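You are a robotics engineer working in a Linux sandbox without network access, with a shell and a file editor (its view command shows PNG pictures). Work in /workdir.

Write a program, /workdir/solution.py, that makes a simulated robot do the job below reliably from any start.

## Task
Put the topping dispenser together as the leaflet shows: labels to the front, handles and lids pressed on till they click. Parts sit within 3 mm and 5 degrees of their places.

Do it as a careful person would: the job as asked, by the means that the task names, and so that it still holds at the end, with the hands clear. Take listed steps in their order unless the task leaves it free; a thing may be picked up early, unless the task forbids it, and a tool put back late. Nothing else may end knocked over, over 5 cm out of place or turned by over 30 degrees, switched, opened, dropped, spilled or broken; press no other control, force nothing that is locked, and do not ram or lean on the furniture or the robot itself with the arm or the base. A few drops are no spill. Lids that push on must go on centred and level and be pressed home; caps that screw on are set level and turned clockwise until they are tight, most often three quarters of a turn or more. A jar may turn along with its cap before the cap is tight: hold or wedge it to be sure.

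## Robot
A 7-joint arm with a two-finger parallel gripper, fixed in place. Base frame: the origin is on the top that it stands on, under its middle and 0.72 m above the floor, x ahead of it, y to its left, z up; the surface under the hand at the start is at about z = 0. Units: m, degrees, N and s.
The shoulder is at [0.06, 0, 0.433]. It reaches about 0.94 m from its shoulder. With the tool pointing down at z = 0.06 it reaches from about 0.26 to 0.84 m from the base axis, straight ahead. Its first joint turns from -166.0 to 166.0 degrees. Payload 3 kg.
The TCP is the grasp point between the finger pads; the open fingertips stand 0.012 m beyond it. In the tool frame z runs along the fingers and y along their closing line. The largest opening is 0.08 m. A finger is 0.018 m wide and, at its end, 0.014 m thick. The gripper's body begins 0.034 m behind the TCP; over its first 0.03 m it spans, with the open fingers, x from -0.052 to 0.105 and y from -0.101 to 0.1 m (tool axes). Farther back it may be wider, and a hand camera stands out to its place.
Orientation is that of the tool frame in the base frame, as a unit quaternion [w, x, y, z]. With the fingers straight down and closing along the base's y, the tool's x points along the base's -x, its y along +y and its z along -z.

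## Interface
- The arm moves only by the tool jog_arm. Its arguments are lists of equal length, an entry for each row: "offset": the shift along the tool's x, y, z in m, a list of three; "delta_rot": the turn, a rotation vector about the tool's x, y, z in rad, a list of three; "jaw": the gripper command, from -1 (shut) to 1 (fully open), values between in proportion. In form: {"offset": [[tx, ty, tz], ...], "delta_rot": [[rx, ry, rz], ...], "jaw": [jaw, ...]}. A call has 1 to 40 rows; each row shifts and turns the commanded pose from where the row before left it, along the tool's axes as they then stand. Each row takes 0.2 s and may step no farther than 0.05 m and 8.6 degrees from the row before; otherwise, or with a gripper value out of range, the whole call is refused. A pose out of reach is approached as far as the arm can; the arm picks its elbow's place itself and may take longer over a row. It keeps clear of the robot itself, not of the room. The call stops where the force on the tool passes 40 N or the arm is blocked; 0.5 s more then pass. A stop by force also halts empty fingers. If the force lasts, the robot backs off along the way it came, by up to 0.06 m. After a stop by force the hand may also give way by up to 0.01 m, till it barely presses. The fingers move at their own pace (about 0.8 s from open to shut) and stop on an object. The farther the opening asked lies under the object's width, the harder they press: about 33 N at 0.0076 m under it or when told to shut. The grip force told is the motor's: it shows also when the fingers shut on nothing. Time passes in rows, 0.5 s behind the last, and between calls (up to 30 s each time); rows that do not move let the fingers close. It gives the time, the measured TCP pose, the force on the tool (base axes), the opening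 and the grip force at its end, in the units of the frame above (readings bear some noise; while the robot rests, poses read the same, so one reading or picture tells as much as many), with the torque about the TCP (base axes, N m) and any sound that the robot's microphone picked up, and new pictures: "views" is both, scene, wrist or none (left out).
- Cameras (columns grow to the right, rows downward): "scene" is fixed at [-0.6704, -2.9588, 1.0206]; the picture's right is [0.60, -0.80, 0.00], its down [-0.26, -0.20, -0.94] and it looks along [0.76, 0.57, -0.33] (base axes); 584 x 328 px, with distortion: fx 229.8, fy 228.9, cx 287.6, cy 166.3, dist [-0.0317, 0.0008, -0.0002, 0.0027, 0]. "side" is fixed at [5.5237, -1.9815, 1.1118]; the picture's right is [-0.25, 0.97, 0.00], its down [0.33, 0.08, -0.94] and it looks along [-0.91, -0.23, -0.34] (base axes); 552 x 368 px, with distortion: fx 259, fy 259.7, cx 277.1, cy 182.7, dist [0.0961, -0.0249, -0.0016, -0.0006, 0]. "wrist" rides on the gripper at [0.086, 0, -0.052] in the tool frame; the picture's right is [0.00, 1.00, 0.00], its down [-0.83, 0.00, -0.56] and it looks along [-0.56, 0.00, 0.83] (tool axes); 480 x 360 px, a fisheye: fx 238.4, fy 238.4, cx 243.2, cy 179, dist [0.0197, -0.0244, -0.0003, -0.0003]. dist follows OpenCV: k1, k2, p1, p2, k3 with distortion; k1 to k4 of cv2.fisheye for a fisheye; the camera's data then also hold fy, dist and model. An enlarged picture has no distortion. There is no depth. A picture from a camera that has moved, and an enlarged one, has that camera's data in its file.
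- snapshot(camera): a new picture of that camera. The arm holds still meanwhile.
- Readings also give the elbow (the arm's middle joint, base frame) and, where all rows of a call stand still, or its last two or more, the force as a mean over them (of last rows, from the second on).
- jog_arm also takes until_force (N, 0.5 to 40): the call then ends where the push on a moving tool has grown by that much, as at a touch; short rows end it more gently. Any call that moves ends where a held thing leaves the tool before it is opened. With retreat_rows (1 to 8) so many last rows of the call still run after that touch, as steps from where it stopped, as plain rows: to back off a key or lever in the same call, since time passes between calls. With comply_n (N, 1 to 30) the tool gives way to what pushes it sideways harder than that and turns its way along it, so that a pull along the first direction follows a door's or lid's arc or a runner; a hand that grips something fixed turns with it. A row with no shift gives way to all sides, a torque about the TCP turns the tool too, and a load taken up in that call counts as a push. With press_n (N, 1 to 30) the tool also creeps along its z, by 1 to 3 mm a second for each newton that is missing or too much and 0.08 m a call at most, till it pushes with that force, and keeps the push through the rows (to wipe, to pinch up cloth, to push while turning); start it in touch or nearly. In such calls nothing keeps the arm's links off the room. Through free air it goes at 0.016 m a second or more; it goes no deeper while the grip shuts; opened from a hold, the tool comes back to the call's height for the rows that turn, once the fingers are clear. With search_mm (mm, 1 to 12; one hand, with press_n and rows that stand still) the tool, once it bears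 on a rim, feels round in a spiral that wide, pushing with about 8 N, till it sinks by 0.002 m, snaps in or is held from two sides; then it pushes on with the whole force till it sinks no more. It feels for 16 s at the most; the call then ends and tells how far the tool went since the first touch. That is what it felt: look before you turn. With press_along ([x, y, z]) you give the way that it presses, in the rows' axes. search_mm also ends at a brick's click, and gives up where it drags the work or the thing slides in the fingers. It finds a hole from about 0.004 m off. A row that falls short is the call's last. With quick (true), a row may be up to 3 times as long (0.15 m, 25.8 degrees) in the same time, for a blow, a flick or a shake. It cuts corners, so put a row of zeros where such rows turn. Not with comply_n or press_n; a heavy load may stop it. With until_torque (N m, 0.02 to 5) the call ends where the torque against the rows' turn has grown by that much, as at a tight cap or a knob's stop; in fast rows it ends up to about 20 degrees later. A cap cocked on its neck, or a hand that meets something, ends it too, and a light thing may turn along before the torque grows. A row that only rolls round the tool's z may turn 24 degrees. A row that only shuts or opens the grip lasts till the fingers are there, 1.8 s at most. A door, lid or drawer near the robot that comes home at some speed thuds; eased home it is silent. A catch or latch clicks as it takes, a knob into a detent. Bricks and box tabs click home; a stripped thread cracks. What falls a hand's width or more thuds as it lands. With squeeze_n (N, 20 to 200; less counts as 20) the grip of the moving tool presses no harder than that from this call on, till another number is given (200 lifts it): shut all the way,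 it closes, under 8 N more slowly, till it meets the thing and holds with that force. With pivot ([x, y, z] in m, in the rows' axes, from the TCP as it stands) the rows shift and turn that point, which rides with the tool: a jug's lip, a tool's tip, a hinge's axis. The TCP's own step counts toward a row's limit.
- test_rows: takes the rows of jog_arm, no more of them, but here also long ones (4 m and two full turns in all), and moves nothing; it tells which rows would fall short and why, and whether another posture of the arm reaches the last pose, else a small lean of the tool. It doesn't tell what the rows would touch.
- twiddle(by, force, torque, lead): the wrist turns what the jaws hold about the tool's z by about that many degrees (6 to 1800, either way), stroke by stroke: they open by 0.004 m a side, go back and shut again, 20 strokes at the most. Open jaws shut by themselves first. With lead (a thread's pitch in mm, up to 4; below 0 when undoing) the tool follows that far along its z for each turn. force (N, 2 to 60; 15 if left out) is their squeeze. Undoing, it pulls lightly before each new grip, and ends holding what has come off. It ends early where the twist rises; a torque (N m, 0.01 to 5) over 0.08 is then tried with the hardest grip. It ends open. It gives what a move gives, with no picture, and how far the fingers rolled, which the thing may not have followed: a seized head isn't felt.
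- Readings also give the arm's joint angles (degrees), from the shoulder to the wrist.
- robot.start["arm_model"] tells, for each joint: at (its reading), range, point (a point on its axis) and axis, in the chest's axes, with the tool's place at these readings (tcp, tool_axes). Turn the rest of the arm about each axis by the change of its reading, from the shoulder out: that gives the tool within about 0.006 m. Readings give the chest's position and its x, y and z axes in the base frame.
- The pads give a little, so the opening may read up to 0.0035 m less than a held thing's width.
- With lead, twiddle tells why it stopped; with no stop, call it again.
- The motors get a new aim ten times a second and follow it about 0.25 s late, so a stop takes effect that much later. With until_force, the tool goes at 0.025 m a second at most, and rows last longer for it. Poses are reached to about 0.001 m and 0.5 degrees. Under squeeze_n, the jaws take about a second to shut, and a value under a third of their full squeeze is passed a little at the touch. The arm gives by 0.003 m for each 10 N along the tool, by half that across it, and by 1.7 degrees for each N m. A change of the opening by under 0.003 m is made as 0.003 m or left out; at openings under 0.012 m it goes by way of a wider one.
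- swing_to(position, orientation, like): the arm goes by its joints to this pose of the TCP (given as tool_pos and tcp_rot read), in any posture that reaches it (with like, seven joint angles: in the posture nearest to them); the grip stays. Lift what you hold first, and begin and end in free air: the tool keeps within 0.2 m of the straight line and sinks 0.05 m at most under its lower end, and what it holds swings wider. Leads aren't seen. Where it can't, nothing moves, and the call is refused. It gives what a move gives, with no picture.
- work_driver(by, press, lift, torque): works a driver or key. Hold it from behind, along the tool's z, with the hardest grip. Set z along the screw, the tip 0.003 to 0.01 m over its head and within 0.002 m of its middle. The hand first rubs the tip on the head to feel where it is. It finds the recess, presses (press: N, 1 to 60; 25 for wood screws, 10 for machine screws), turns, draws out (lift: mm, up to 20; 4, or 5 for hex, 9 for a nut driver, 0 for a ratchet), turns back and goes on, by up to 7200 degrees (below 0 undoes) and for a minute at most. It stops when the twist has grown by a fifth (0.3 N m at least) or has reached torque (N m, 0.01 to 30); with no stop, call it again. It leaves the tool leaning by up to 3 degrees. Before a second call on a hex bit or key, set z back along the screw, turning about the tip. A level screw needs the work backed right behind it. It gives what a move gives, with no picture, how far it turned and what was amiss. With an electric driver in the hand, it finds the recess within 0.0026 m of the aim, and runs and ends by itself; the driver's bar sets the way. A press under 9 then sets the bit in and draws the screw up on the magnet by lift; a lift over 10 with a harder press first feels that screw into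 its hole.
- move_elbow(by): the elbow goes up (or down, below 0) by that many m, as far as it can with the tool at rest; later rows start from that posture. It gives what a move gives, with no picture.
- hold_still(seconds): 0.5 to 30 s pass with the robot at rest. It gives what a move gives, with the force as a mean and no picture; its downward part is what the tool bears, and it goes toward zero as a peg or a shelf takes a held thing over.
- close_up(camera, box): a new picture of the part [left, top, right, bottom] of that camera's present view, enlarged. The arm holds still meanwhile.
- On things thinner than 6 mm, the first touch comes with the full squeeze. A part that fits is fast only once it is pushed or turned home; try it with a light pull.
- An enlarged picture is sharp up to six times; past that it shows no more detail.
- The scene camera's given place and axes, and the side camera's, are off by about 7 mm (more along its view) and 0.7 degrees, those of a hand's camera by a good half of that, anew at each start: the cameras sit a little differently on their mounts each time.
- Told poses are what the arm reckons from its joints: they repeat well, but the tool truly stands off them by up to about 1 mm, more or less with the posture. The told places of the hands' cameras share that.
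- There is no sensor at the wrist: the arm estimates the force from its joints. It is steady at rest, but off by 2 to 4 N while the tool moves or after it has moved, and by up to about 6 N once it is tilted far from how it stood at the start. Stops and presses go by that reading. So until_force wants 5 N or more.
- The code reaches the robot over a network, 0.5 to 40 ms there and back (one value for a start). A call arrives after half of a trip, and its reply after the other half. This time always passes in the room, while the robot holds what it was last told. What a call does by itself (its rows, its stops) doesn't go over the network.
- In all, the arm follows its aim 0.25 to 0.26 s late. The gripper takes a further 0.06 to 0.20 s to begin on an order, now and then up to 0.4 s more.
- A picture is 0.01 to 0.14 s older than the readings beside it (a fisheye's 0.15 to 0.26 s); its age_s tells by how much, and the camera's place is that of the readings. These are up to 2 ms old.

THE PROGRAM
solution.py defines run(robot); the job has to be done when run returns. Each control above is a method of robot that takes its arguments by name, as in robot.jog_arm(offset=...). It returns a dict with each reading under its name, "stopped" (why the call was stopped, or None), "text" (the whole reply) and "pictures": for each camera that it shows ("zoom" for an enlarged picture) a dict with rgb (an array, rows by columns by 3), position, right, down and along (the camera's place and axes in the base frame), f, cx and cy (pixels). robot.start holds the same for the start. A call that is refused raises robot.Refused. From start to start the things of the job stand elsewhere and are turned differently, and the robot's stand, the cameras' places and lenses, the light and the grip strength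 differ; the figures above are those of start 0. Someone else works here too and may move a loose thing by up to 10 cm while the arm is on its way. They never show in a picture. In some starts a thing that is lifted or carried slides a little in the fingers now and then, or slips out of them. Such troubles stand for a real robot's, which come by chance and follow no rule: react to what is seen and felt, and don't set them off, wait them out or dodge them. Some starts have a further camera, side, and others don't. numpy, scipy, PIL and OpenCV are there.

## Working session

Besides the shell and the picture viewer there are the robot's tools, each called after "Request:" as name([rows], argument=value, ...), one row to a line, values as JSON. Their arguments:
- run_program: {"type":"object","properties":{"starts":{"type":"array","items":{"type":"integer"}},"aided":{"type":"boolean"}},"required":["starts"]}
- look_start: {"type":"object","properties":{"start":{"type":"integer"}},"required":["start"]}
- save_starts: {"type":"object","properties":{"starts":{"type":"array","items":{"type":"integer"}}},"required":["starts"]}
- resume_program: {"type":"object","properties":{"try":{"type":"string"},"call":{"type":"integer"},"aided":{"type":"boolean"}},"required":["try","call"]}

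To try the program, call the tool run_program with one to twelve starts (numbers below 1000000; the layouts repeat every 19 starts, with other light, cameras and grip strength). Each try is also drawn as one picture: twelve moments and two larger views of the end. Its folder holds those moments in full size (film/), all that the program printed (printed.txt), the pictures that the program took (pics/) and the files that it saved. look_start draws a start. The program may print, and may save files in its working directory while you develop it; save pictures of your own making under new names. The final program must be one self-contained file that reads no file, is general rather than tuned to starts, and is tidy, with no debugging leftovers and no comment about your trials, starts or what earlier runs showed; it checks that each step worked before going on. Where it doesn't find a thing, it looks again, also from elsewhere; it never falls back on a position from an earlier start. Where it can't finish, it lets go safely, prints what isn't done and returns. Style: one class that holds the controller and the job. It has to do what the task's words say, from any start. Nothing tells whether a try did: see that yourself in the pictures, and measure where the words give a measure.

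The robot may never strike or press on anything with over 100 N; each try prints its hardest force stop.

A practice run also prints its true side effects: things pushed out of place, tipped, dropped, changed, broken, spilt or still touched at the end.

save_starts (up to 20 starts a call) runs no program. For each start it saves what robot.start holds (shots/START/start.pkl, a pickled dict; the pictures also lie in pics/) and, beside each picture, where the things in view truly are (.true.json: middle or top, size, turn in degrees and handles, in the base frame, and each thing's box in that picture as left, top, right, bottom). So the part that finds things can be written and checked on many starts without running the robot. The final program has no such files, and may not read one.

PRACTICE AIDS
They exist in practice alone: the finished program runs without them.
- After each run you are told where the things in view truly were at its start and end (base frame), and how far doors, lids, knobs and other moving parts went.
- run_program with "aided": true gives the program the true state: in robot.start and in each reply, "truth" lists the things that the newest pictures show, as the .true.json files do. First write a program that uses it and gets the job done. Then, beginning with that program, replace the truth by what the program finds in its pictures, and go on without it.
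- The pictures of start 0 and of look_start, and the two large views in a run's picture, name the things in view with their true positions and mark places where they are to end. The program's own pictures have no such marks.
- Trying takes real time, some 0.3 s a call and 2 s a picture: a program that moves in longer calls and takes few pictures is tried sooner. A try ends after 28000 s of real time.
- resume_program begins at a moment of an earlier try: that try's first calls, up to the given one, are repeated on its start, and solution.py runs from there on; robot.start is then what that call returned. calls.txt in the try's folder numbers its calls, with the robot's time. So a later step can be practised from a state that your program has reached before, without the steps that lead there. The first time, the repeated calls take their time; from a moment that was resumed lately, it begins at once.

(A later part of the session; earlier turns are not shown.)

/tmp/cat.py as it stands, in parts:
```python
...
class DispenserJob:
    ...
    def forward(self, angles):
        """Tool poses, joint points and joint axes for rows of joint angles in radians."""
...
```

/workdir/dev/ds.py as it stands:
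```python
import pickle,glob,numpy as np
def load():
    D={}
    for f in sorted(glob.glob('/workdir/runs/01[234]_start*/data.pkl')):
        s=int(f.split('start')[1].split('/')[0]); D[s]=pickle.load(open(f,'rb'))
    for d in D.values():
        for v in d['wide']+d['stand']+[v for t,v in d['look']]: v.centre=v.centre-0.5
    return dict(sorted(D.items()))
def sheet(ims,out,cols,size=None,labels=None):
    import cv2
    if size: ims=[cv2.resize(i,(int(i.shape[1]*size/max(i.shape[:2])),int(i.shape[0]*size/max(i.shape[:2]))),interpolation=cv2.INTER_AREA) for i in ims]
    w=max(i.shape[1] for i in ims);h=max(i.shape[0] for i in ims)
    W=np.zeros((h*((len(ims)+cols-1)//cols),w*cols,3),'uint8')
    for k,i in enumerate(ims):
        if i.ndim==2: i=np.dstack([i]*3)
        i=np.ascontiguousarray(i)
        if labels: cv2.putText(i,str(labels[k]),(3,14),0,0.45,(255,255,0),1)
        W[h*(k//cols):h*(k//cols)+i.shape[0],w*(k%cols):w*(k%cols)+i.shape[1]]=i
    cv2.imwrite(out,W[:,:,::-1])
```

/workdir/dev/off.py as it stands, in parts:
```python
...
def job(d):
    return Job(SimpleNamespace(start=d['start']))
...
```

View /tmp/m1.png

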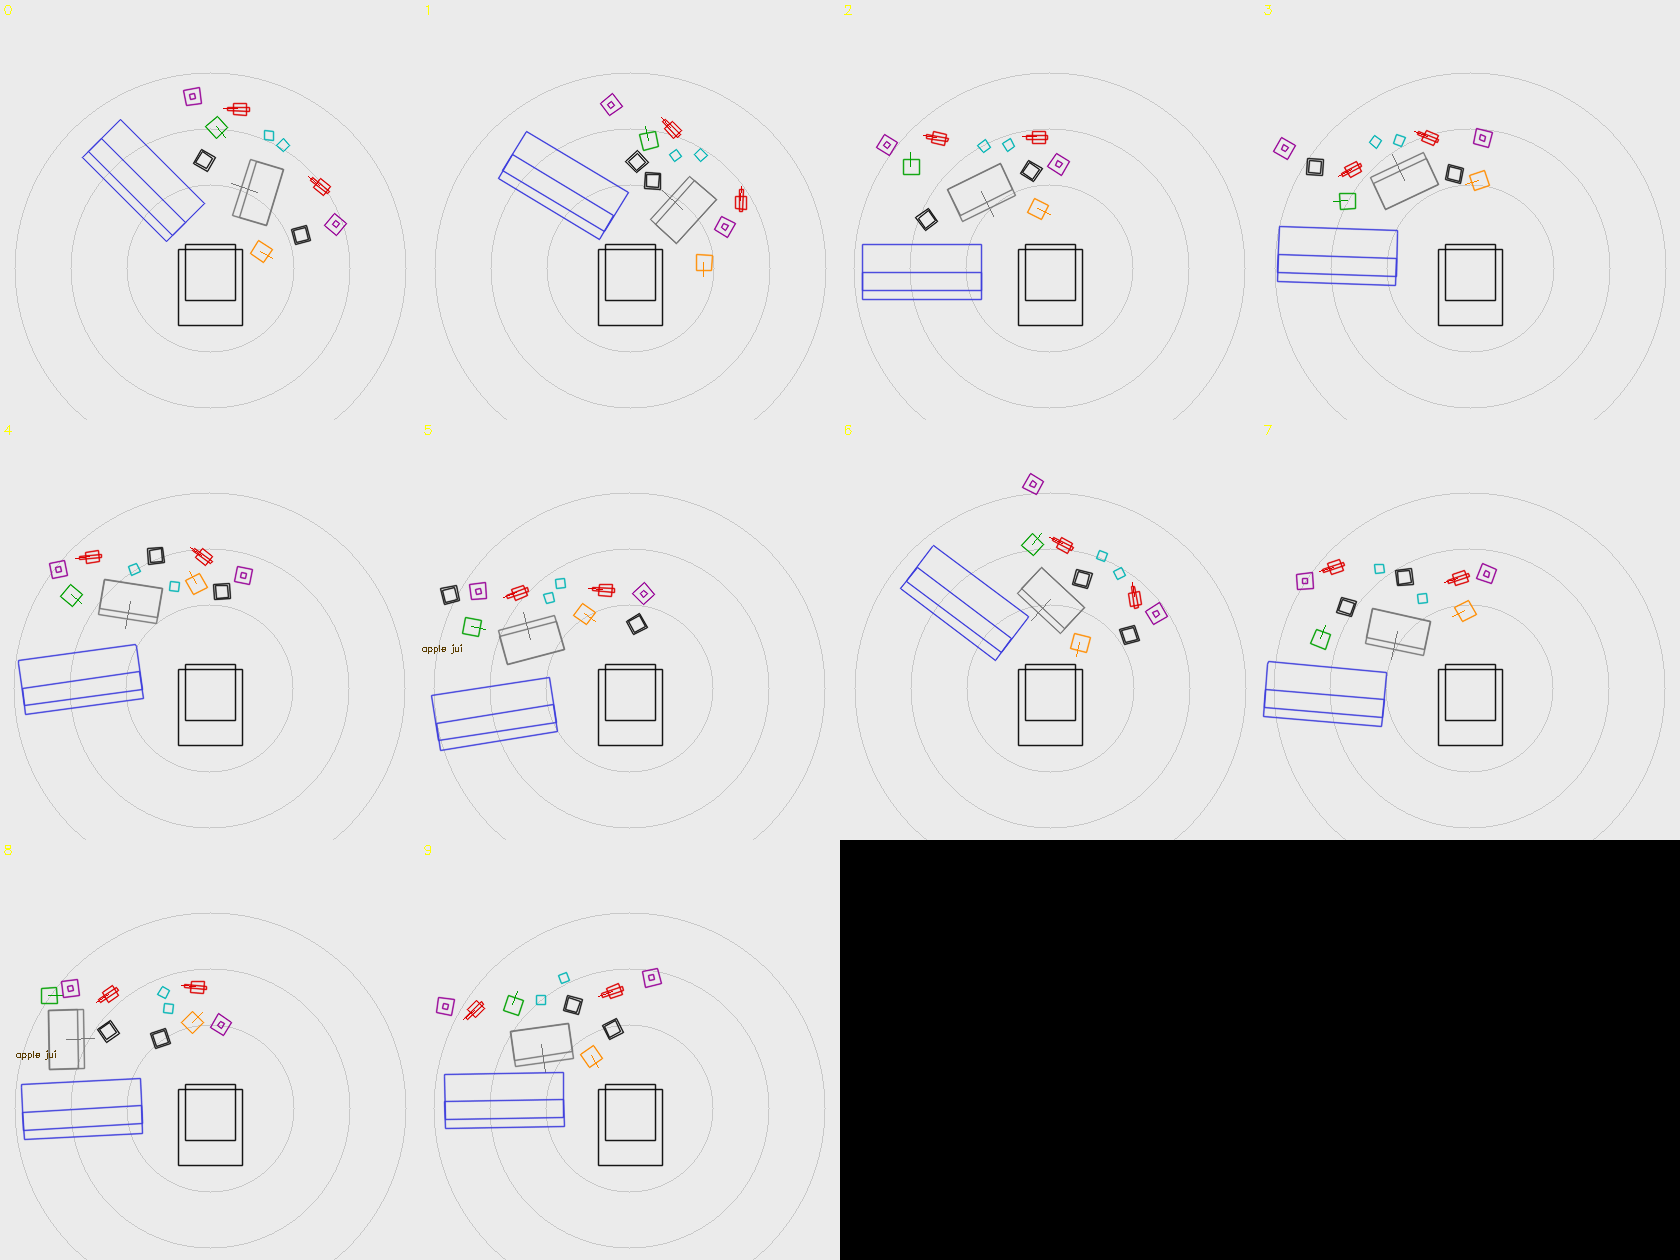

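View /tmp/m2.png

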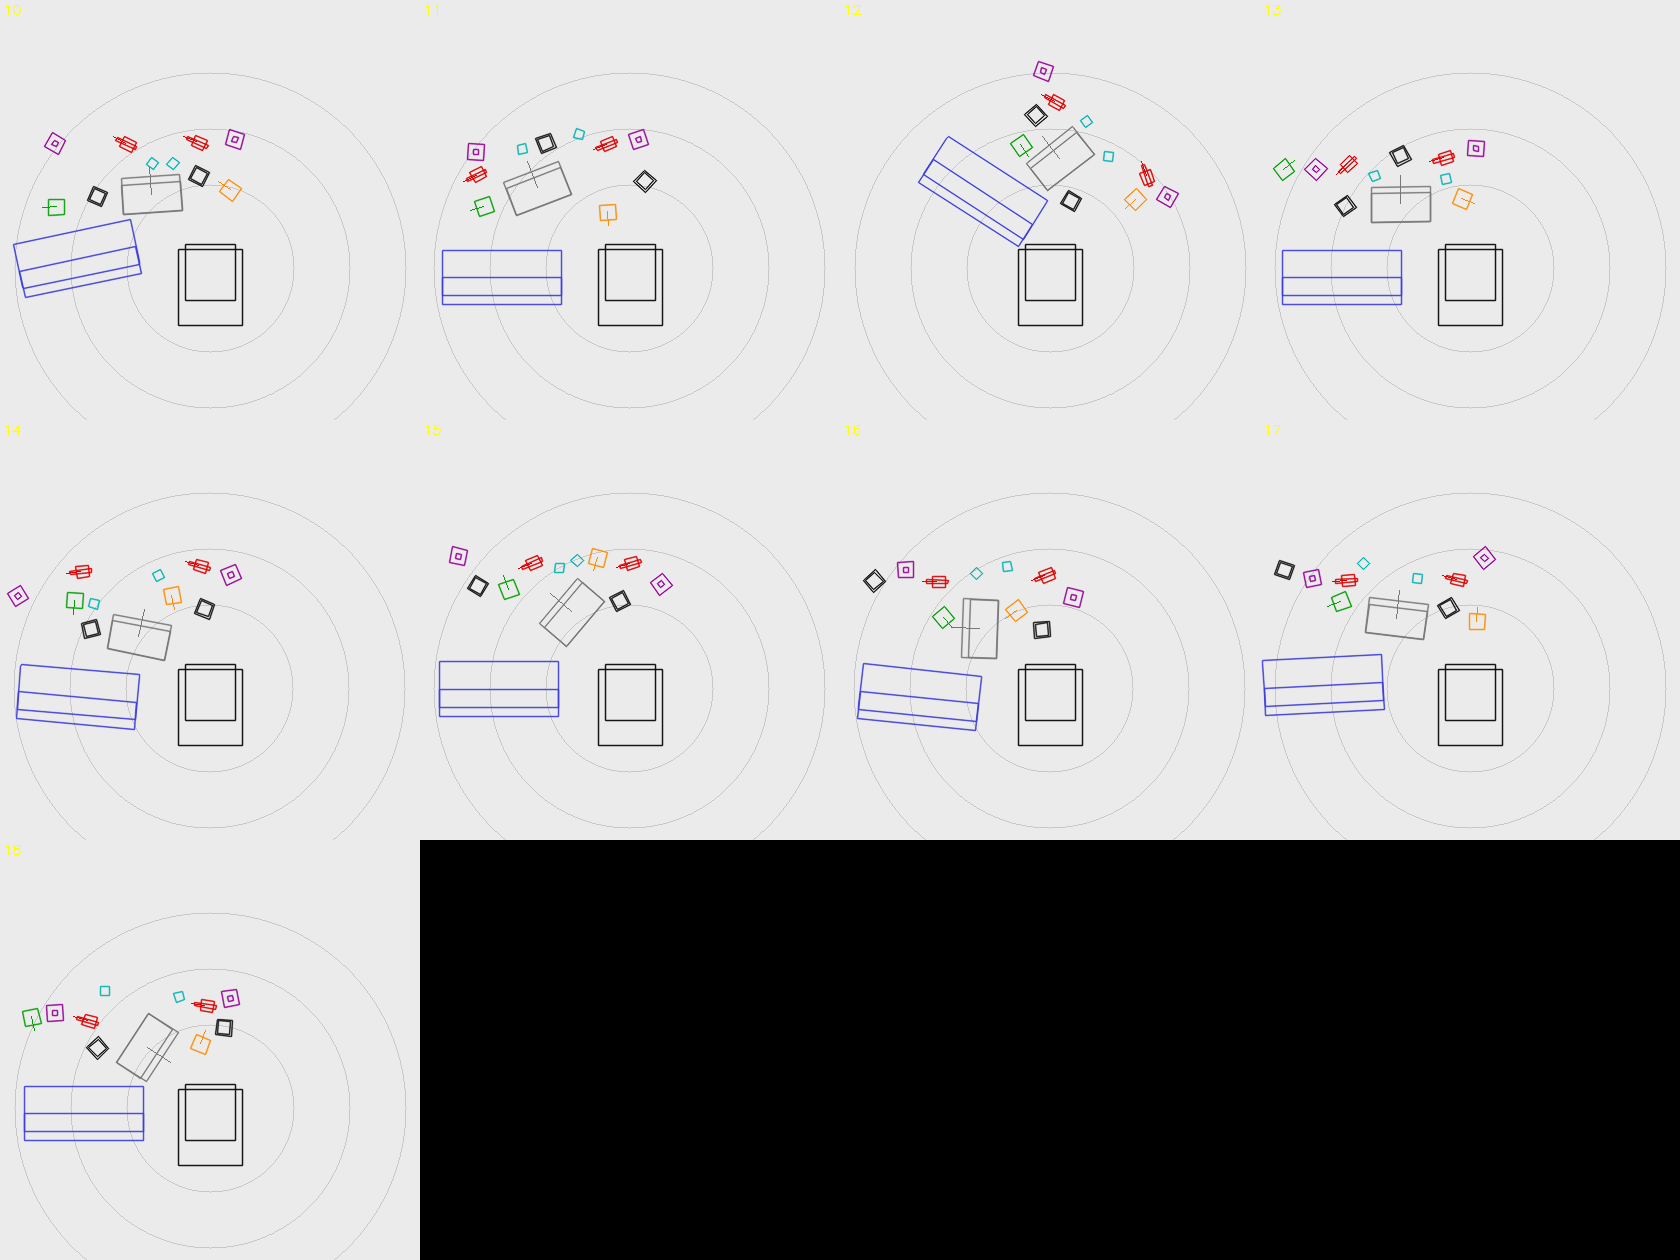

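```bash
cd /workdir; cat dev/collect.py; cat dev/cal.py; cat dev/t8.py; cat dev/t9.py; cat dev/t5.py; grep -rh "heard" runs/0{07,10,11}*/printed.txt | head -5
```

```text
import pickle
def run(robot):
    j=DispenserJob(robot); out={'start':robot.start,'wide':[],'look':[],'stand':[]}
    truth={}
    def addtruth(ts):
        for t in ts: truth[(t['name'],tuple(t['centre']))]=t
    addtruth(robot.start['truth'])
    rs=robot.snapshot
    def go(T):
        ok=j.jog(j.arc(j.tool,T),rest=3); d=j.gap(j.tool,T)
        if not ok or d[0]>0.008: print('SHORT',d,j.reading['stopped'],j.reading['joint angles'],j.postures([T])[0].round(),j.to_polar(T).round(2))
    def cam(radius,bearing,height,tilt,twist=0):
        T=j.from_polar([radius,bearing,height,twist,0,0])@j.turn('y',tilt)
        return T@j.shift(*-j.LENS[:3,3])
    j.jog(j.line(j.tool,j.shift(z=0.42-j.tool[2,3])@j.tool))
    bs=[-65,-25,15,55]
    if j.to_polar(j.tool)[1]>0: bs=bs[::-1]
    j.jaw=1.0
    for b in bs:
        go(cam(0.36,b,0.56,22)); r=robot.snapshot(camera='wrist'); addtruth(r['truth']); out['wide'].append(j.read_picture(r['pictures']['wrist']))
    rng=np.random.default_rng(0)
    ts=[t for t in truth.values() if any(n in t['name'] for n in('chute','wheel','hopper','dispenser','leaflet'))]
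    for t in sorted(ts,key=lambda t:np.arctan2(t['centre'][1],t['centre'][0])):
        if t['name']=='leaflet' and t['centre'][1]>0.7: continue
        c=np.array(t['centre'])+np.r_[rng.normal(0,0.006,2),0]; r,b=j.to_polar(j.shift(*c)@j.DOWN)[:2]
        rc=np.clip(r-0.1,0.30,0.56); tilt=34.2-np.degrees(np.arctan2(r-rc,0.4-c[2]))
        if t['name']=='leaflet': b-=25; rc=0.4
        go(cam(rc,b,0.40,tilt)); h={'dispenser stand':0.13,'leaflet':0.25}.get(t['name'],0.065)
        out['look'].append((t,j.close_up(c+np.array([[h,0,0],[-h,0,0],[0,h,0],[0,-h,0]]))))
    st=[t for t in ts if 'stand' in t['name']][0]; c=np.array(st['centre']); b=j.to_polar(j.shift(*c)@j.DOWN)[1]
    for tw,tilt,z in [(-80,10,0.3),(0,25,0.3),(80,5,0.3),(170,10,0.3),(170,0,0.38),(20,0,0.3)]:
        T=j.tool_pose([0,0,0],b+tw,tilt); C=T@j.LENS; zc=z+C[2,3]
        p=c+[0,0,0.05]; p=p+C[:3,2]*(zc-p[2])/C[2,2]; T=j.shift(*(p-C[:3,3]))@T
        pol=j.to_polar(T); pol[0]=max(pol[0],0.3); T=j.from_polar(pol)
        go(T); h=0.13
        out['stand'].append(j.close_up(c+[0,0,0.04]+np.array([[h,0,0],[-h,0,0],[0,h,0],[0,-h,0]])))
    out['truth']=list(truth.values()); pickle.dump(out,open('data.pkl','wb')); print(len(ts),list(j.reading))
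from off import *
import pickle
D=load(); M={}; T=pickle.load(open('mounts_true.pkl','rb')); A=[]
for s,d in D.items():
    j=job(d); S=j.shapes
    t=[t for t in d['truth'] if 'stand' in t['name']][0]; P=tpose(j,t)
    Q,sc=j.fit(S['stand'],P,d['stand'],[10,10,0,0,0,5],reach=(20,14,10,8,5,3,2,1.5,1.5,1.5),mount_spread=[8,8,8,1,1,1])
    e0=err(j,P,Q)[[0,1,5]]
    Q,sc=j.fit(S['stand'],Q,d['stand'][:4]+d['wide']+[j.wide],[10,10,0,0,0,5],reach=(3,3,2,2,1.5,1.5,1.5),mount_spread=[8,8,8,1,1,1])
    M[s]=j.mount; print(s,e0,err(j,P,Q)[[0,1,5]],round(sc,2),err(j,T[s],j.mount)); A.append(np.r_[err(j,P,Q)[[0,1,5]],err(j,T[s],j.mount)])
print(np.mean(A,0),np.std(A,0))
pickle.dump(M,open('mounts.pkl','wb'))
from off import *
from dims import refine,keyof
import pickle,collections
D=load(); M=pickle.load(open('mounts.pkl','rb')); R=collections.defaultdict(list); I=collections.defaultdict(list); ims=collections.defaultdict(list)
rng=np.random.default_rng(0)
for s,d in D.items():
    j=job(d); S=j.shapes; j.mount=M[s]
    for t,v in d['look']:
        k=KIND.get(t['name'])
        if k in (None,'stand','leaflet'): continue
        scr=[(S[KIND[u['name']]],tpose(j,u)) for u in d['truth'] if u['name'] in KIND and u['centre']!=t['centre'] and np.linalg.norm(np.array(u['centre'])-t['centre'])<0.3]
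        P=tpose(j,t); per={'chute':90,'lid':90,'hopper':90,'wheel':360,'handle':6}[k]; t0=time.time()
        c=P[:3,3]+np.r_[rng.uniform(-.008,.008,2),0]
        Q,a=j.match(S[k],[j.shift(*c)@j.turn('z',y) for y in range(0,per,6)],[v],0.02,0.002,scr,spread=(5,5,0.3,0,0,8*(k!="handle")),shakes=12)
        e=err(j,P,Q); alt=0
        if k in('chute','wheel'):
            Q2,alt=j.fit(S[k],Q@j.turn('z',90 if k=='chute' else 180),[v],(5,5,0,0,0,8),scr,reach=(3,2,1.5))
            if k=='chute' and abs((e[5]+90)%180-90)>45: a,alt,Q=alt,a,Q2
        e=err(j,P,Q); e[5]=(e[5]+per/2)%per-per/2
        R[k].append([e[0],e[1],e[5],a,a-alt,time.time()-t0]); I[k].append((j,v,Q,scr))
        ims[k].append((a-alt if k=='chute' else a,s,draw(j,v,[(S[k],Q)],scale=1,screens=scr)))
for k in R:
    print(k,len(R[k])); print(np.percentile(R[k],[0,5,50,95,100],axis=0).T)
    0 and refine(I[k],S[k],lambda n,p:(lambda q:q and (q[0],q[1]*int(np.sign(q[2]) or 1),abs(q[2])) if q and (q[0]=='x' or q[0]=='y' and k!='wheel') else q)(keyof(n,p,k)) or ('other',round(n[1 if k=='wheel' else 2],1),),dof=[0,1,5],prior=[.003,.003,.1])
L=[x for k in ims for x in sorted(ims[k],key=lambda x:x[0])[:4]]
sheet([x[2] for x in L],'../pics/a.png',4,440,labels=['%d %.2f'%(x[1],x[0]) for x in L])
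from off import *
import pickle
D=load(); M=pickle.load(open('mounts.pkl','rb')); ims=[]
for s,d in D.items():
    j=job(d); print(s,j.shoulder,j.to_polar(j.tool)[:4])
for s,z in ((0,0.1),(9,0.1),(12,0.1),(15,0.1),(0,0.0),(9,0.0)):
    d=D[s]; j=job(d); j.mount=M[s]; c=j.level(z); acc=0; n=0
    for v in d['wide']:
        w=j.seen(v,c,[])[...,None]; acc=acc+w*j.sample(v.rgb,j.project(v,c)); n=n+w
    im=(255*(acc/np.maximum(n,1)/255)**0.6).astype('uint8')
    im[::25,:,0]=255; im[:,::25,0]=255
    for t in d['truth']: cv2.circle(im,(int((t['centre'][0]+.3)/.004),int((t['centre'][1]+1)/.004)),2,(0,0,255),-1)
    cv2.circle(im,(75,250),3,(255,255,0),-1)
    ims.append(cv2.resize(im[::-1],None,fx=1.6,fy=1.6))
sheet(ims,'../pics/a.png',3)
from off import *
import pickle,collections
D=load(); M=pickle.load(open('mounts.pkl','rb')); ims=[]
SP={'chute':('chute','black',.048,.034,90),'hopper lid':('lid','black',.01,.032,90),'paddle wheel':('wheel','red',.018,.024,360),'green hopper':('hopper','green',.05,.036,90),'orange hopper':('hopper','orange',.05,.036,90),'dispenser handle':('handle','white',.012,.017,15)}
for s,d in D.items():
    j=job(d); S=j.shapes; V=d['wide']+[j.wide]; j.mount=M[s]
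    scr=[(S[KIND[t['name']]],tpose(j,t)) for t in d['truth'] if t['name'] in('leaflet','dispenser stand')]
    t0=time.time()
    for name,(k,col,h,r,per) in SP.items():
        T=np.array([t['centre'][:2] for t in d['truth'] if t['name']==name]); out=[]; hit=0
        for c,sc in j.spots(col,h,r,V,scr,7):
            W=[v for v in V if not j.hidden(v,c[None],scr+j.hand(v))[0]]
            if not W: continue
            P,ag=j.match(S[k],[j.shift(c[0],c[1],0.018*(k=='wheel'))@j.turn('z',a) for a in range(0,per,15)],W,0.015,0.003,scr,tries=2)
            ti=np.mean([j.tint(v,S[k],P,col) for v in W])
            e=np.linalg.norm(T-P[:2,3],axis=1).min()*1000; hit+=e<8
            out.append(('*%.0f'%e if e<20 else '')+'(%.2f %.2f %.2f)'%(sc,ag,ti))
        print(s,k,col,'' if hit>=len(T) else 'MISS',*out)
    print(time.time()-t0)
near [0.3481, 0.2083, 0.1305] [-0.026, 0.897, -0.056, -0.438] F [3.2, -1.3, -3.0] T [0.18, 0.11, -0.05] w 0.0307 43.1  ['heard: snap']
```

```bash
cd /workdir; cat dev/e4.py | head -80; cat dev/base.py | head -70; head -c 1500 runs/011_start17/printed.txt; ls runs/011_start17 runs/010_start17; head -5 runs/010_start17/calls.txt
```

```text
def run(robot):
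    b=setup(robot); S=b.S; b.psi=173
    c=[0.373,0.462,-159]
    psi=near(c[2]+90,111); print(psi)
    b.travel(c,psi); b.go([c[0],c[1],0.13],jaw=1); b.fine([c[0],c[1],0.075],b.R)
    b.go(b.p,jaw=-1,hold=6); b.say('grip'); b.go(b.p+[0,0,0.05]); b.pic(f'hop_held',(243,220),120)
    t=S(-0.05,0.0033,0.151+0.075); b.travel(t,near(psi-c[2]+83,60,360),z=0.33); b.fine(t+[0,0,0.02],b.R); b.pic(f'hop_above',(243,200),120)
    b.go(t+[0,0,-0.003],step=0.002,until_force=8); b.say('down'); b.report(['chute','stand','hopper'])
    b.go(b.p,jaw=0.8,hold=4); b.go(b.p+[0,0,0.06]); b.report(['chute','stand','hopper']); b.pic(f'hop_in',(243,180),110)
    c=[0.529,-0.05,-141]
    psi=near(c[2],0,90); print(psi)
    b.travel(c,psi,z=0.33); b.go([c[0],c[1],0.06],jaw=0); b.fine([c[0],c[1],0.023],b.R)
    b.go(b.p,jaw=-1,hold=6); b.say('grip'); b.go(b.p+[0,0,0.05]); b.pic(f'lid_held',(243,220),110)
    t=S(-0.05,0.0033,0.246-0.0065+0.023); b.travel(t,-7,z=0.33); b.fine(t+[0,0,0.02],b.R); b.pic(f'lid_above',(243,220),110)
    b.go(t+[0,0,-0.003],step=0.002,until_force=6); b.say('down'); b.report(['chute','stand','hopper'])
    for i in range(12):
        b.go(b.p+[0,0,-0.001],hold=3); b.say('push%d'%i)
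        if 'snap' in b.last['text'] or np.linalg.norm(b.last['wrist_force'])>30: break
    b.report(['chute','stand','hopper'])
    b.go(b.p,jaw=0,hold=4); b.go(b.p+[0,0,0.06]); b.report(['chute','stand','hopper']); b.pic(f'lid_in',(243,180),110)
import numpy as np, pickle, cv2
from scipy.spatial.transform import Rotation as Rot
CAM_P=np.array([0.086,0,-0.052])
CAM_R=np.array([[0,1,0],[-0.827,0,-0.5623],[-0.5623,0,0.827]]).T
def q2R(q): return Rot.from_quat([q[1],q[2],q[3],q[0]]).as_matrix()
def R2q(R):
    q=Rot.from_matrix(R).as_quat(); return [float(q[3]),float(q[0]),float(q[1]),float(q[2])]
def Rz(d): return Rot.from_euler('z',d,degrees=True).as_matrix()
def Ry(d): return Rot.from_euler('y',d,degrees=True).as_matrix()
def Rx(d): return Rot.from_euler('x',d,degrees=True).as_matrix()
DOWN=np.diag([-1.,1,-1])
class B:
    def __init__(s,robot):
        s.r=robot; s.last=robot.start; s.jaw=1.0; s.n=0
        s.p=np.array(s.last['tool_pos'],float); s.R=q2R(s.last['tcp_rot'])
    def sync(s):
        s.p=np.array(s.last['tool_pos'],float); s.R=q2R(s.last['tcp_rot'])
    def go(s,p,R=None,step=0.04,ang=8,jaw=None,hold=0,**kw):
        p=np.array(p,float); R=s.R if R is None else R
        if jaw is not None: s.jaw=jaw
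        rv=Rot.from_matrix(s.R.T@R).as_rotvec()
        n=max(1,int(np.ceil(max(np.linalg.norm(p-s.p)/step,np.degrees(np.linalg.norm(rv))/ang))))
        off=[];rot=[];Rc=s.R.copy()
        for i in range(n):
            off.append((Rc.T@(p-s.p)/n).tolist()); rot.append((rv/n).tolist()); Rc=Rc@Rot.from_rotvec(rv/n).as_matrix()
        off+=[[0,0,0]]*hold; rot+=[[0,0,0]]*hold
        for i in range(0,len(off),40):
            s.last=s.r.jog_arm(offset=off[i:i+40],delta_rot=rot[i:i+40],jaw=[s.jaw]*len(off[i:i+40]),**kw)
            if s.last['stopped']: print('STOP',s.last['stopped'][:70]); s.sync(); return s.last
        s.p=p; s.R=R
        e=np.array(s.last['tool_pos'])-p
        if np.linalg.norm(e)>0.003: print('short',np.round(e*1e3,1),s.last['joint angles'])
        return s.last
    def swing(s,p,R,like=None):
        kw={} if like is None else {'like':like}
        s.last=s.r.swing_to(position=list(map(float,p)),orientation=R2q(R),**kw); s.sync(); return s.last
    def snap(s,name=None):
        d=s.r.snapshot(camera='wrist'); s.save(d,name); return d
    def zoom(s,box,name=None,camera='wrist'):
        d=s.r.close_up(camera=camera,box=[int(b) for b in box]); s.save(d,name); return d
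    def save(s,d,name):
        s.n+=1
        pickle.dump((d,s.last),open(f'{name or "p%03d"%s.n}.pkl','wb'))
def cam_pose(c,t,yaw_hint=None):
    """tool pose whose camera is at c and looks at t, image-up = world up"""
    c=np.array(c,float); z=np.array(t,float)-c; z/=np.linalg.norm(z)
    x=np.cross(z,[0,0,1.]) if yaw_hint is None else np.array([np.cos(np.radians(yaw_hint)),np.sin(np.radians(yaw_hint)),0])
    x-=z*(x@z); x/=np.linalg.norm(x); y=np.cross(z,x)
    R=np.c_[x,y,z]@CAM_R.T
    u,_,v=np.linalg.svd(R);R=u@v
    return c-R@CAM_P,R
def project(cam,P):
    P=np.atleast_2d(P)-cam['position']
    x,y,z=P@cam['right'],P@cam['down'],P@cam['along']
    if cam.get('model')=='fisheye':
        r=np.hypot(x,y)+1e-12; t=np.arctan2(r,z); k=cam['dist']
        td=t*(1+k[0]*t**2+k[1]*t**4+k[2]*t**6+k[3]*t**8)
        return np.c_[cam['cx']+cam['f']*td*x/r,cam['cy']+cam['fy']*td*y/r]
    return np.c_[cam['cx']+cam['f']*x/z,cam['cy']+cam['f']*y/z]
def view(b,t,az,el,dist,size,name=None,jaw=None):
    """camera sits at azimuth az / elevation el from t; fingers are above the camera's view axis"""
    t=np.array(t,float)
    c=t+dist*np.array([np.cos(np.radians(az))*np.cos(np.radians(el)),np.sin(np.radians(az))*np.cos(np.radians(el)),np.sin(np.radians(el))])
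    p,R=cam_pose(c,t,az-90)
    try:
        if np.linalg.norm(Rot.from_matrix(b.R.T@R).as_rotvec())>1.2 or True:
            b.go([b.p[0],b.p[1],max(b.p[2],0.25)])
            b.swing([p[0],p[1],max(p[2],0.25)],R)
        b.go(p,R)
    except b.r.Refused as e:
111
grip [0.373, 0.462, 0.0752] [0.001, 0.825, -0.566, -0.002] F [0.4, 1.0, -0.3] T [-0.17, -0.11, -0.04] w 0.056 42.9  []
STOP stopped in row 12: the force on the tool changed by as much as was ask
down [0.3031, 0.2144, 0.2262] [-0.002, 0.058, 0.998, 0.0] F [2.2, -1.1, -0.5] T [0.2, 0.24, 0.1] w 0.056 42.5 stopped in row 12: t ["stopped in row 12: the force on the tool changed by as much as was asked; the commanded pose now lies on the row's line, as far along as the tool got"]
    dispenser stand [ 0.  0. 53.] yaw 0.0 tilt 0 [0.0, 0.105]
    chute [-49.9   4.  119. ] yaw -180.0 tilt 0 [0.077, 0.161]
    green hopper [-49.7   3.  199. ] yaw 0.0 tilt 0 [0.151, 0.246]
    chute [ 50.    3.1 119. ] yaw 0.0 tilt 0 [0.077, 0.161]
    dispenser stand [ 0.  0. 53.] yaw 0.0 tilt 0 [0.0, 0.105]
    chute [-49.9   4.  119. ] yaw -180.0 tilt 0 [0.077, 0.161]
    green hopper [-49.9   4.  199. ] yaw 0.0 tilt 0 [0.151, 0.246]
    chute [ 50.    3.1 119. ] yaw 0.0 tilt 0 [0.077, 0.161]
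39
short [-1.6 -2.5  0.6] [24.5, 47.8, -20.5, 127.0, 64.8, 16.4, -92.3]
grip [0.5291, -0.0506, 0.0236] [0.0, -0.332, 0.943, -0.002] F [0.3, -0.8, 1.8] T [0.07, -0.21, 0.21] w 0.0168 43.1  []
STOP stopped in row 9: the force on the tool changed by as much as was aske
down [0.3032, 0.2141, 0.2695] [-0.001, 0.064, 0.998, -0.002] F [1.0, -1.6, -1.1] T [0.16, 0.09, 0.22] w 0.0168 43.4 stopped in row 9: th ["stopped in row 9: the force on the tool changed by as much as was asked; the commanded pose now lies on thruns/010_start17:
calls.txt
film
film.png
h_after.pkl
h_before.pkl
h_free.pkl
h_held.pkl
h_mid.pkl
pics
printed.txt
solution.py

runs/011_start17:
calls.txt
film
film.png
hop_above.pkl
hop_held.pkl
hop_in.pkl
lid_above.pkl
lid_held.pkl
lid_in.pkl
pics
printed.txt
solution.py
1 0.7 s jog_arm
2 2.0 s jog_arm
3 3.8 s jog_arm
4 5.3 s jog_arm
5 6.6 s jog_arm
```

```bash
cd /workdir; python3 - <<'EOF'
import pickle
for n in ('h_mid','h_after'):
    d,last=pickle.load(open(f'runs/010_start17/{n}.pkl','rb'))
    print(list(last)); print(last['text']); print(list(d))
EOF
cat runs/010_start17/printed.txt | cut -c1-260 | head -70
```

```text
['stopped', 'text', 'clock', 'tool_pos', 'tcp_rot', 'wrist_force', 'mean force', 'wrist_torque', 'grip_width', 'gripper_force', 'joint angles', 'elbow', "joints allow a turn about the tool's z of", 'chest position', 'chest axes', 'stops so far', 'truth', 'pictures']
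clock: 124.5
tool_pos: [0.3481, 0.2083, 0.1305]
tcp_rot: [-0.026, 0.897, -0.056, -0.438]
wrist_force: [3.2, -1.2, -3.0]
mean force: [3.17, -1.25, -3.03]
wrist_torque: [0.18, 0.12, -0.05]
grip_width: 0.0307
gripper_force: 43.1
joint angles: [52.3, 34.6, -26.8, 129.1, 39.2, 76.1, -179.6]
elbow: [0.2363, 0.1671, 0.652]
joints allow a turn about the tool's z of: [320.0, -30.0]
chest position: [0.0, -0.0, 0.433]
chest axes: [[1.0, 0.0, 0.0], [0.0, 1.0, 0.0], [0.0, 0.0, 1.0]]
stops so far: 1, the hardest at 40 N
['stopped', 'text', '1.83 times; it has an f, cx and cy of its own', 'truth', 'pictures']
['stopped', 'text', 'clock', 'tool_pos', 'tcp_rot', 'wrist_force', 'mean force', 'wrist_torque', 'grip_width', 'gripper_force', 'joint angles', 'elbow', "joints allow a turn about the tool's z of", 'chest position', 'chest axes', 'stops so far', 'truth', 'pictures']
clock: 141.3
tool_pos: [0.3431, 0.2092, 0.1328]
tcp_rot: [-0.027, 0.899, -0.057, -0.434]
wrist_force: [11.5, -3.0, 2.6]
mean force: [11.51, -3.06, 2.53]
wrist_torque: [0.23, -0.04, -0.02]
grip_width: 0.0307
gripper_force: 43.3
joint angles: [52.7, 33.4, -26.6, 130.4, 39.3, 75.2, -179.3]
elbow: [0.2318, 0.1649, 0.6559]
joints allow a turn about the tool's z of: [320.0, -30.0]
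chest position: [0.0, -0.0, 0.433]
chest axes: [[1.0, 0.0, 0.0], [0.0, 1.0, 0.0], [0.0, 0.0, 1.0]]
stops so far: 1, the hardest at 40 N
['stopped', 'text', '1.83 times; it has an f, cx and cy of its own', 'truth', 'pictures']
at [0.4568, 0.1889, 0.0153] [-0.326, 0.002, 0.945, -0.002] F [0.9, -2.3, -1.7] T [0.19, 0.13, -0.15] w 0.0519 0.1  []
grip [0.4567, 0.1889, 0.0152] [-0.326, 0.003, 0.945, -0.001] F [0.8, -2.3, -1.8] T [0.18, 0.15, -0.14] w 0.0307 42.6  []
    paddle wheel [-50.7  -5.2 130. ] yaw 0.0 tilt 90 [0.112, 0.148]
    dispenser handle [-50.4 -65.6 131. ] yaw -180.0 tilt 90 [0.113, 0.149]
ready [0.3689, 0.2056, 0.1313] [-0.026, 0.897, -0.056, -0.438] F [1.7, -1.9, -1.9] T [0.15, 0.16, -0.12] w 0.0307 42.3  []
    paddle wheel [-50.7  -5.2 130. ] yaw 0.0 tilt 90 [0.112, 0.148]
    dispenser handle [-50.2 -58.6 132. ] yaw -180.0 tilt 90 [0.114, 0.149]
near [0.3481, 0.2083, 0.1305] [-0.026, 0.897, -0.056, -0.438] F [3.2, -1.3, -3.0] T [0.18, 0.11, -0.05] w 0.0307 43.1  ['heard: snap']
    dispenser stand [ 0.  0. 53.] yaw 0.0 tilt 0 [0.0, 0.105]
    paddle wheel [-50.2  -1.1 131. ] yaw 0.0 tilt 90 [0.113, 0.149]
    dispenser handle [-49.8 -37.3 131. ] yaw -180.0 tilt 90 [0.113, 0.149]
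push0 [0.3479, 0.2083, 0.1308] [-0.026, 0.898, -0.057, -0.436] F [6.6, -1.6, -2.6] T [0.15, 0.11, -0.11] w 0.0307 43.1  []
push1 [0.3477, 0.2085, 0.1311] [-0.027, 0.898, -0.057, -0.435] F [8.6, -1.9, -3.2] T [0.06, 0.22, -0.08] w 0.0307 42.9  []
    dispenser stand [ 0.  0. 53.] yaw 0.0 tilt 0 [0.0, 0.105]
    paddle wheel [-50.2  -1.1 131. ] yaw 0.0 tilt 90 [0.113, 0.15]
    dispenser handle [-49.9 -36.4 132. ] yaw -180.0 tilt 90 [0.114, 0.15]
short [ 3.7 -0.1  0.2] [52.4, 34.2, -26.7, 129.5, 39.2, 75.8, -179.5]
push2 [0.3476, 0.2086, 0.1312] [-0.027, 0.898, -0.057, -0.435] F [10.7, -2.2, -1.6] T [0.06, 0.28, -0.05] w 0.0307 43.2  []
short [ 4.5 -0.2  0.4] [52.4, 34.1, -26.7, 129.6, 39.2, 75.6, -179.5]
push3 [0.3474, 0.2086, 0.1314] [-0.027, 0.898, -0.057, -0.434] F [12.0, -2.3, -0.4] T [0.06, 0.2, -0.15] w 0.0307 43.0  []
    dispenser stand [ 0.  0. 53.] yaw 0.0 tilt 0 [0.0, 0.105]
    paddle wheel [-5.04e+01 -1.00e-01  1.32e+02] yaw 0.0 tilt 89 [0.113, 0.15]
    dispenser handle [-49.9 -36.4 132. ] yaw -180.0 tilt 90 [0.114, 0.15]
short [ 4.7 -0.2  0.8] [52.5, 33.9, -26.7, 129.8, 39.2, 75.6, -179.4]
push4 [0.3466, 0.2087, 0.1318] [-0.027, 0.899, -0.056, -0.434] F [11.9, -2.8, 0.0] T [0.08, 0.14, -0.22] w 0.0307 42.8  []
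short [ 5.2 -0.3  1. ] [52.5, 33.9, -26.7, 129.9, 39.2, 75.5, -179.4]
push5 [0.3461, 0.2088, 0.132] [-0.027, 0.899, -0.056, -0.434] F [12.0, -2.9, 0.9] T [0.05, 0.09, -0.18] w 0.0307 42.6  []
    dispenser stand [-0.1  1.  53. ] yaw 0.0 tilt 1 [0.0, 0.107]
    paddle wheel [-49.5   1.  132. ] yaw 0.0 tilt 89 [0.114, 0.15]
    dispenser handle [-50.1 -35.4 132. ] yaw -180.0 tilt 90 [0.114, 0.15]
short [4.6 0.  0.9] [52.5, 33.9, -26.6, 129.9, 39.3, 75.6, -179.4]
push6 [0.3446, 0.2092, 0.1319] [-0.027, 0.898, -0.056, -0.436] F [9.8, -2.8, 0.8] T [0.19, 0.08, 0.03] w 0.0307 43.0  []
short [ 4.6 -0.1  1.7] [52.6, 33.5, -26.6, 130.3, 39.3, 75.2, -179.4]
push7 [0.3436, 0.2092, 0.1327] [-0.027, 0.899, -0.056, -0.434] F [9.1, -3.0, -0.3] T [0.2, -0.05, -0.1] w 0.0307 43.0  []
    dispenser stand [-0.2  2.  55. ] yaw 0.0 tilt 2 [0.0, 0.109]
    paddle wheel [-49.7   3.  132. ] yaw 0.0 tilt 89 [0.114, 0.151]
    dispenser handle [-49.4 -32.3 133. ] yaw -180.0 tilt 89 [0.115, 0.151]
short [ 5.7 -0.1  1.5] [52.6, 33.6, -26.6, 130.2, 39.3, 75.3, -179.4]
push8 [0.3437, 0.2093, 0.1325] [-0.027, 0.898, -0.056, -0.435] F [9.3, -3.1, 0.7] T [0.19, 0.01, -0.1] w 0.0307 43.0  []
short [ 6.1 -0.4  1.8] [52.7, 33.4, -26.6, 130.4, 39.3, 75.2, -179.3]
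push9 [0.3431, 0.2092, 0.1328] [-0.027, 0.899, -0.057, -0.434] F [11.6, -3.1, 2.5] T [0.22, -0.06, -0.03] w 0.0307 42.5  []
    dispenser stand [-0.2  2.  55. ] yaw 0.0 tilt 2 [0.0, 0.11]
    paddle wheel [-49.9   4.  133. ] yaw 0.0 tilt 89 [0.114, 0.151]
    dispenser handle [-49.4 -32.3 133. ] yaw -180.0 tilt 89 [0.115, 0.151]
short [ 9.7 -0.6  2.6] [52.5, 33.2, -26.6, 130.3, 39.1, 74.9, -179.2]
    dispenser stand [ 0.  0. 53.] yaw 0.0 tilt 0 [0.0, 0.105]
    chute [-49.9   4.  119. ] yaw -180.0 tilt 0 [0.077, 0.161]
    paddle wheel [-50.1  -2.1 130. ] yaw 0.0 tilt 90 [0.108, 0.151]
    chute [ 50.    3.1 119. ] yaw 0.0 tilt 0 [0.077, 0.161]
    dispenser handle [-50.7 -38.5 130. ] yaw -180.0 tilt 90 [0.113, 0.147]
```

```bash
cd /workdir; cat runs/015_start1/printed.txt | cut -c1-330; cat dev/t4.py; cd dev; cat > /tmp/q.py <<'EOF'
import sys; sys.path.insert(0,'/workdir/dev')
from off import *
D=load(); j=job(D[1]); print(j.joint_points, j.joint_axes, np.degrees(j.joint_zero))
for q4 in range(160,200,4):
    a=np.radians([[0,0,0,q4,0,40,0]]); T,p,ax=j.forward(a); print(q4,np.linalg.norm(p[0,5]-p[0,1]))
for r,z in ((.3,.34),(.26,.34),(.23,.34),(.23,.25),(.23,.16),(.27,.2),(.25,.13),(.25,.2),(.25,.27)):
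    print(r,z,np.hypot(r-.088,z+.2104-.433))
EOF
python3 /tmp/q.py
```

```text
[[-164.0, 164.0], [-99.0, 99.0], [-164.0, 164.0], [6.0, 174.0], [-164.0, 164.0], [-33.0, 179.0], [-209.0, 119.0]]
[0.4, -42, 0.34, 0] True [0.001 0.234] [-42.1, -18.0, 0.0, 152.8, 0.1, 45.0, -0.1] [0.0459, 0.0128, 0.7591] None
TEST [0.23, -42, 0.34, 0] {'stopped': None, 'text': 'every row is in reach'} ['stopped', 'text', 'every row is in reach', 'truth', 'pictures']
[0.3, -42, 0.34, 0] True [0.    0.367] [-41.8, -38.9, -0.3, 168.9, -0.2, 50.4, 0.1] [-0.0402, 0.0889, 0.7311] None
[0.26, -42, 0.34, 0] True [0.001 0.356] [-69.2, -56.9, 33.0, 173.8, 31.3, 62.0, -23.4] [0.0211, 0.228, 0.663] None
[0.23, -42, 0.34, 0] True [0.001 0.236] [-93.1, -89.6, 56.2, 173.7, 56.3, 93.2, -45.9] [0.1461, 0.3109, 0.481] None
[0.23, -42, 0.25, 0] True [0.076 0.348] [-98.0, -98.8, 63.3, 173.8, 64.0, 101.6, -50.5] [0.178, 0.3039, 0.4218] None
[0.23, -42, 0.16, 0] True [0.163 0.348] [-97.8, -98.5, 64.1, 174.0, 64.8, 101.1, -50.4] [0.1769, 0.305, 0.422] None
[0.23, -42, 0.2, 90] True [ 0.118 86.177] [-98.2, -98.7, 65.6, 173.7, 66.0, 101.5, -54.3] [0.18, 0.3031, 0.4191] None
[0.4, -42, 0.3, 0] True [0.001 0.262] [-123.6, -74.3, 79.1, 148.0, 72.5, 82.6, -49.9] [0.2939, 0.205, 0.5331] None
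[0.4, -42, 0.3, 0] True [0.001 0.186] [-123.1, -74.5, 78.9, 148.2, 72.6, 82.4, -49.6] [0.2921, 0.2071, 0.5331] None
[0.27, -30, 0.2, 100] True [0.001 0.307] [-90.7, -67.3, 92.1, 171.4, 88.7, 67.1, -151.3] [0.146, 0.2919, 0.5521] None
TEST [0.27, -30, 0.2, 210] {'stopped': None, 'text': 'would fall short: row 14, 15, 16, 17 (row 14: joint 4, 7 at its end (1 is at the shoulder); short by 0.002 m and 4.0 degrees; another posture of the arm reaches the last pose)'} ['stopped', 'text', 'would fall short', 'truth', 'pictures']
[0.19, -70, 0.16, 0] True [  0.137 108.645] [-97.1, -63.9, 93.4, 173.9, 90.4, 63.8, -129.1] [0.1772, 0.274, 0.5679] None
[0.45, -20, 0.3, 0] True [0.002 0.474] [-109.2, -70.1, 83.0, 138.9, 71.2, 79.9, -47.5] [0.2343, 0.2509, 0.55] None
[0.45, 0, 0.3, 0] True [0.001 0.324] [-88.7, -71.6, 82.5, 139.5, 72.3, 80.4, -48.1] [0.1348, 0.2981, 0.543] None
from off import *
import pickle,collections
D=load(); M=pickle.load(open('mounts.pkl','rb')); ims=[]
for s,d in D.items():
    j=job(d); S=j.shapes; V=d['wide']+[j.wide]
    for name,k,hs,cnt in (('dispenser stand','stand',[0.105],4),('leaflet','leaflet',[0,0.265],8)):
        t=[t for t in d['truth'] if t['name']==name]
        if not t: continue
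        t0=time.time(); c=j.sweep(S[k],hs,V,cnt); t1=time.time()
        P=tpose(j,t[0]); out=[]
        for q in c:
            Q,sc=j.match(S[k],[q@j.turn('z',a) for a in ((0,180) if k=='stand' else (-2,0,2))],V,0.028 if k=='stand' else 0.06,0.004,tries=2)
            e=err(j,P,Q); out.append('(%d %d %d %.2f)'%(e[0],e[1],e[5],sc))
        print(s,k,round(t1-t0,1),round(time.time()-t1,1),*out)
        j.mount=M[s]
[[ 0.06  0.    0.43]
 [ 0.06  0.    0.43]
 [ 0.07 -0.01  0.75]
 [ 0.14 -0.07  0.74]
 [ 0.37 -0.29  0.52]
 [ 0.37 -0.29  0.52]
 [ 0.44 -0.34  0.41]] [[ 0.    0.    1.  ]
 [ 0.65  0.76  0.  ]
 [ 0.05 -0.04  1.  ]
 [ 0.67  0.74 -0.  ]
 [ 0.5  -0.46 -0.73]
 [ 0.68  0.74  0.  ]
 [-0.    0.   -1.  ]] [-40.6    3.41  -1.74 133.56   0.16  43.06 -42.46]
160 0.29186212798602623
164 0.26939210562610005
168 0.2467361753020525
172 0.22396511233927036
176 0.2011696284624676
180 0.1784726817568005
184 0.15605187438249551
188 0.13418207134222968
192 0.11331965471088712
196 0.09427030866731266
0.3 0.34 0.24233604766934697
0.26 0.34 0.20824687272561862
0.23 0.34 0.18424646536636735
0.23 0.25 0.14461936246575008
0.23 0.16 0.15518621072762878
0.27 0.2 0.1833978189619495
0.25 0.13 0.1865978563649647
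0.25 0.2 0.16356882343527449
0.25 0.27 0.1687920614247009
```

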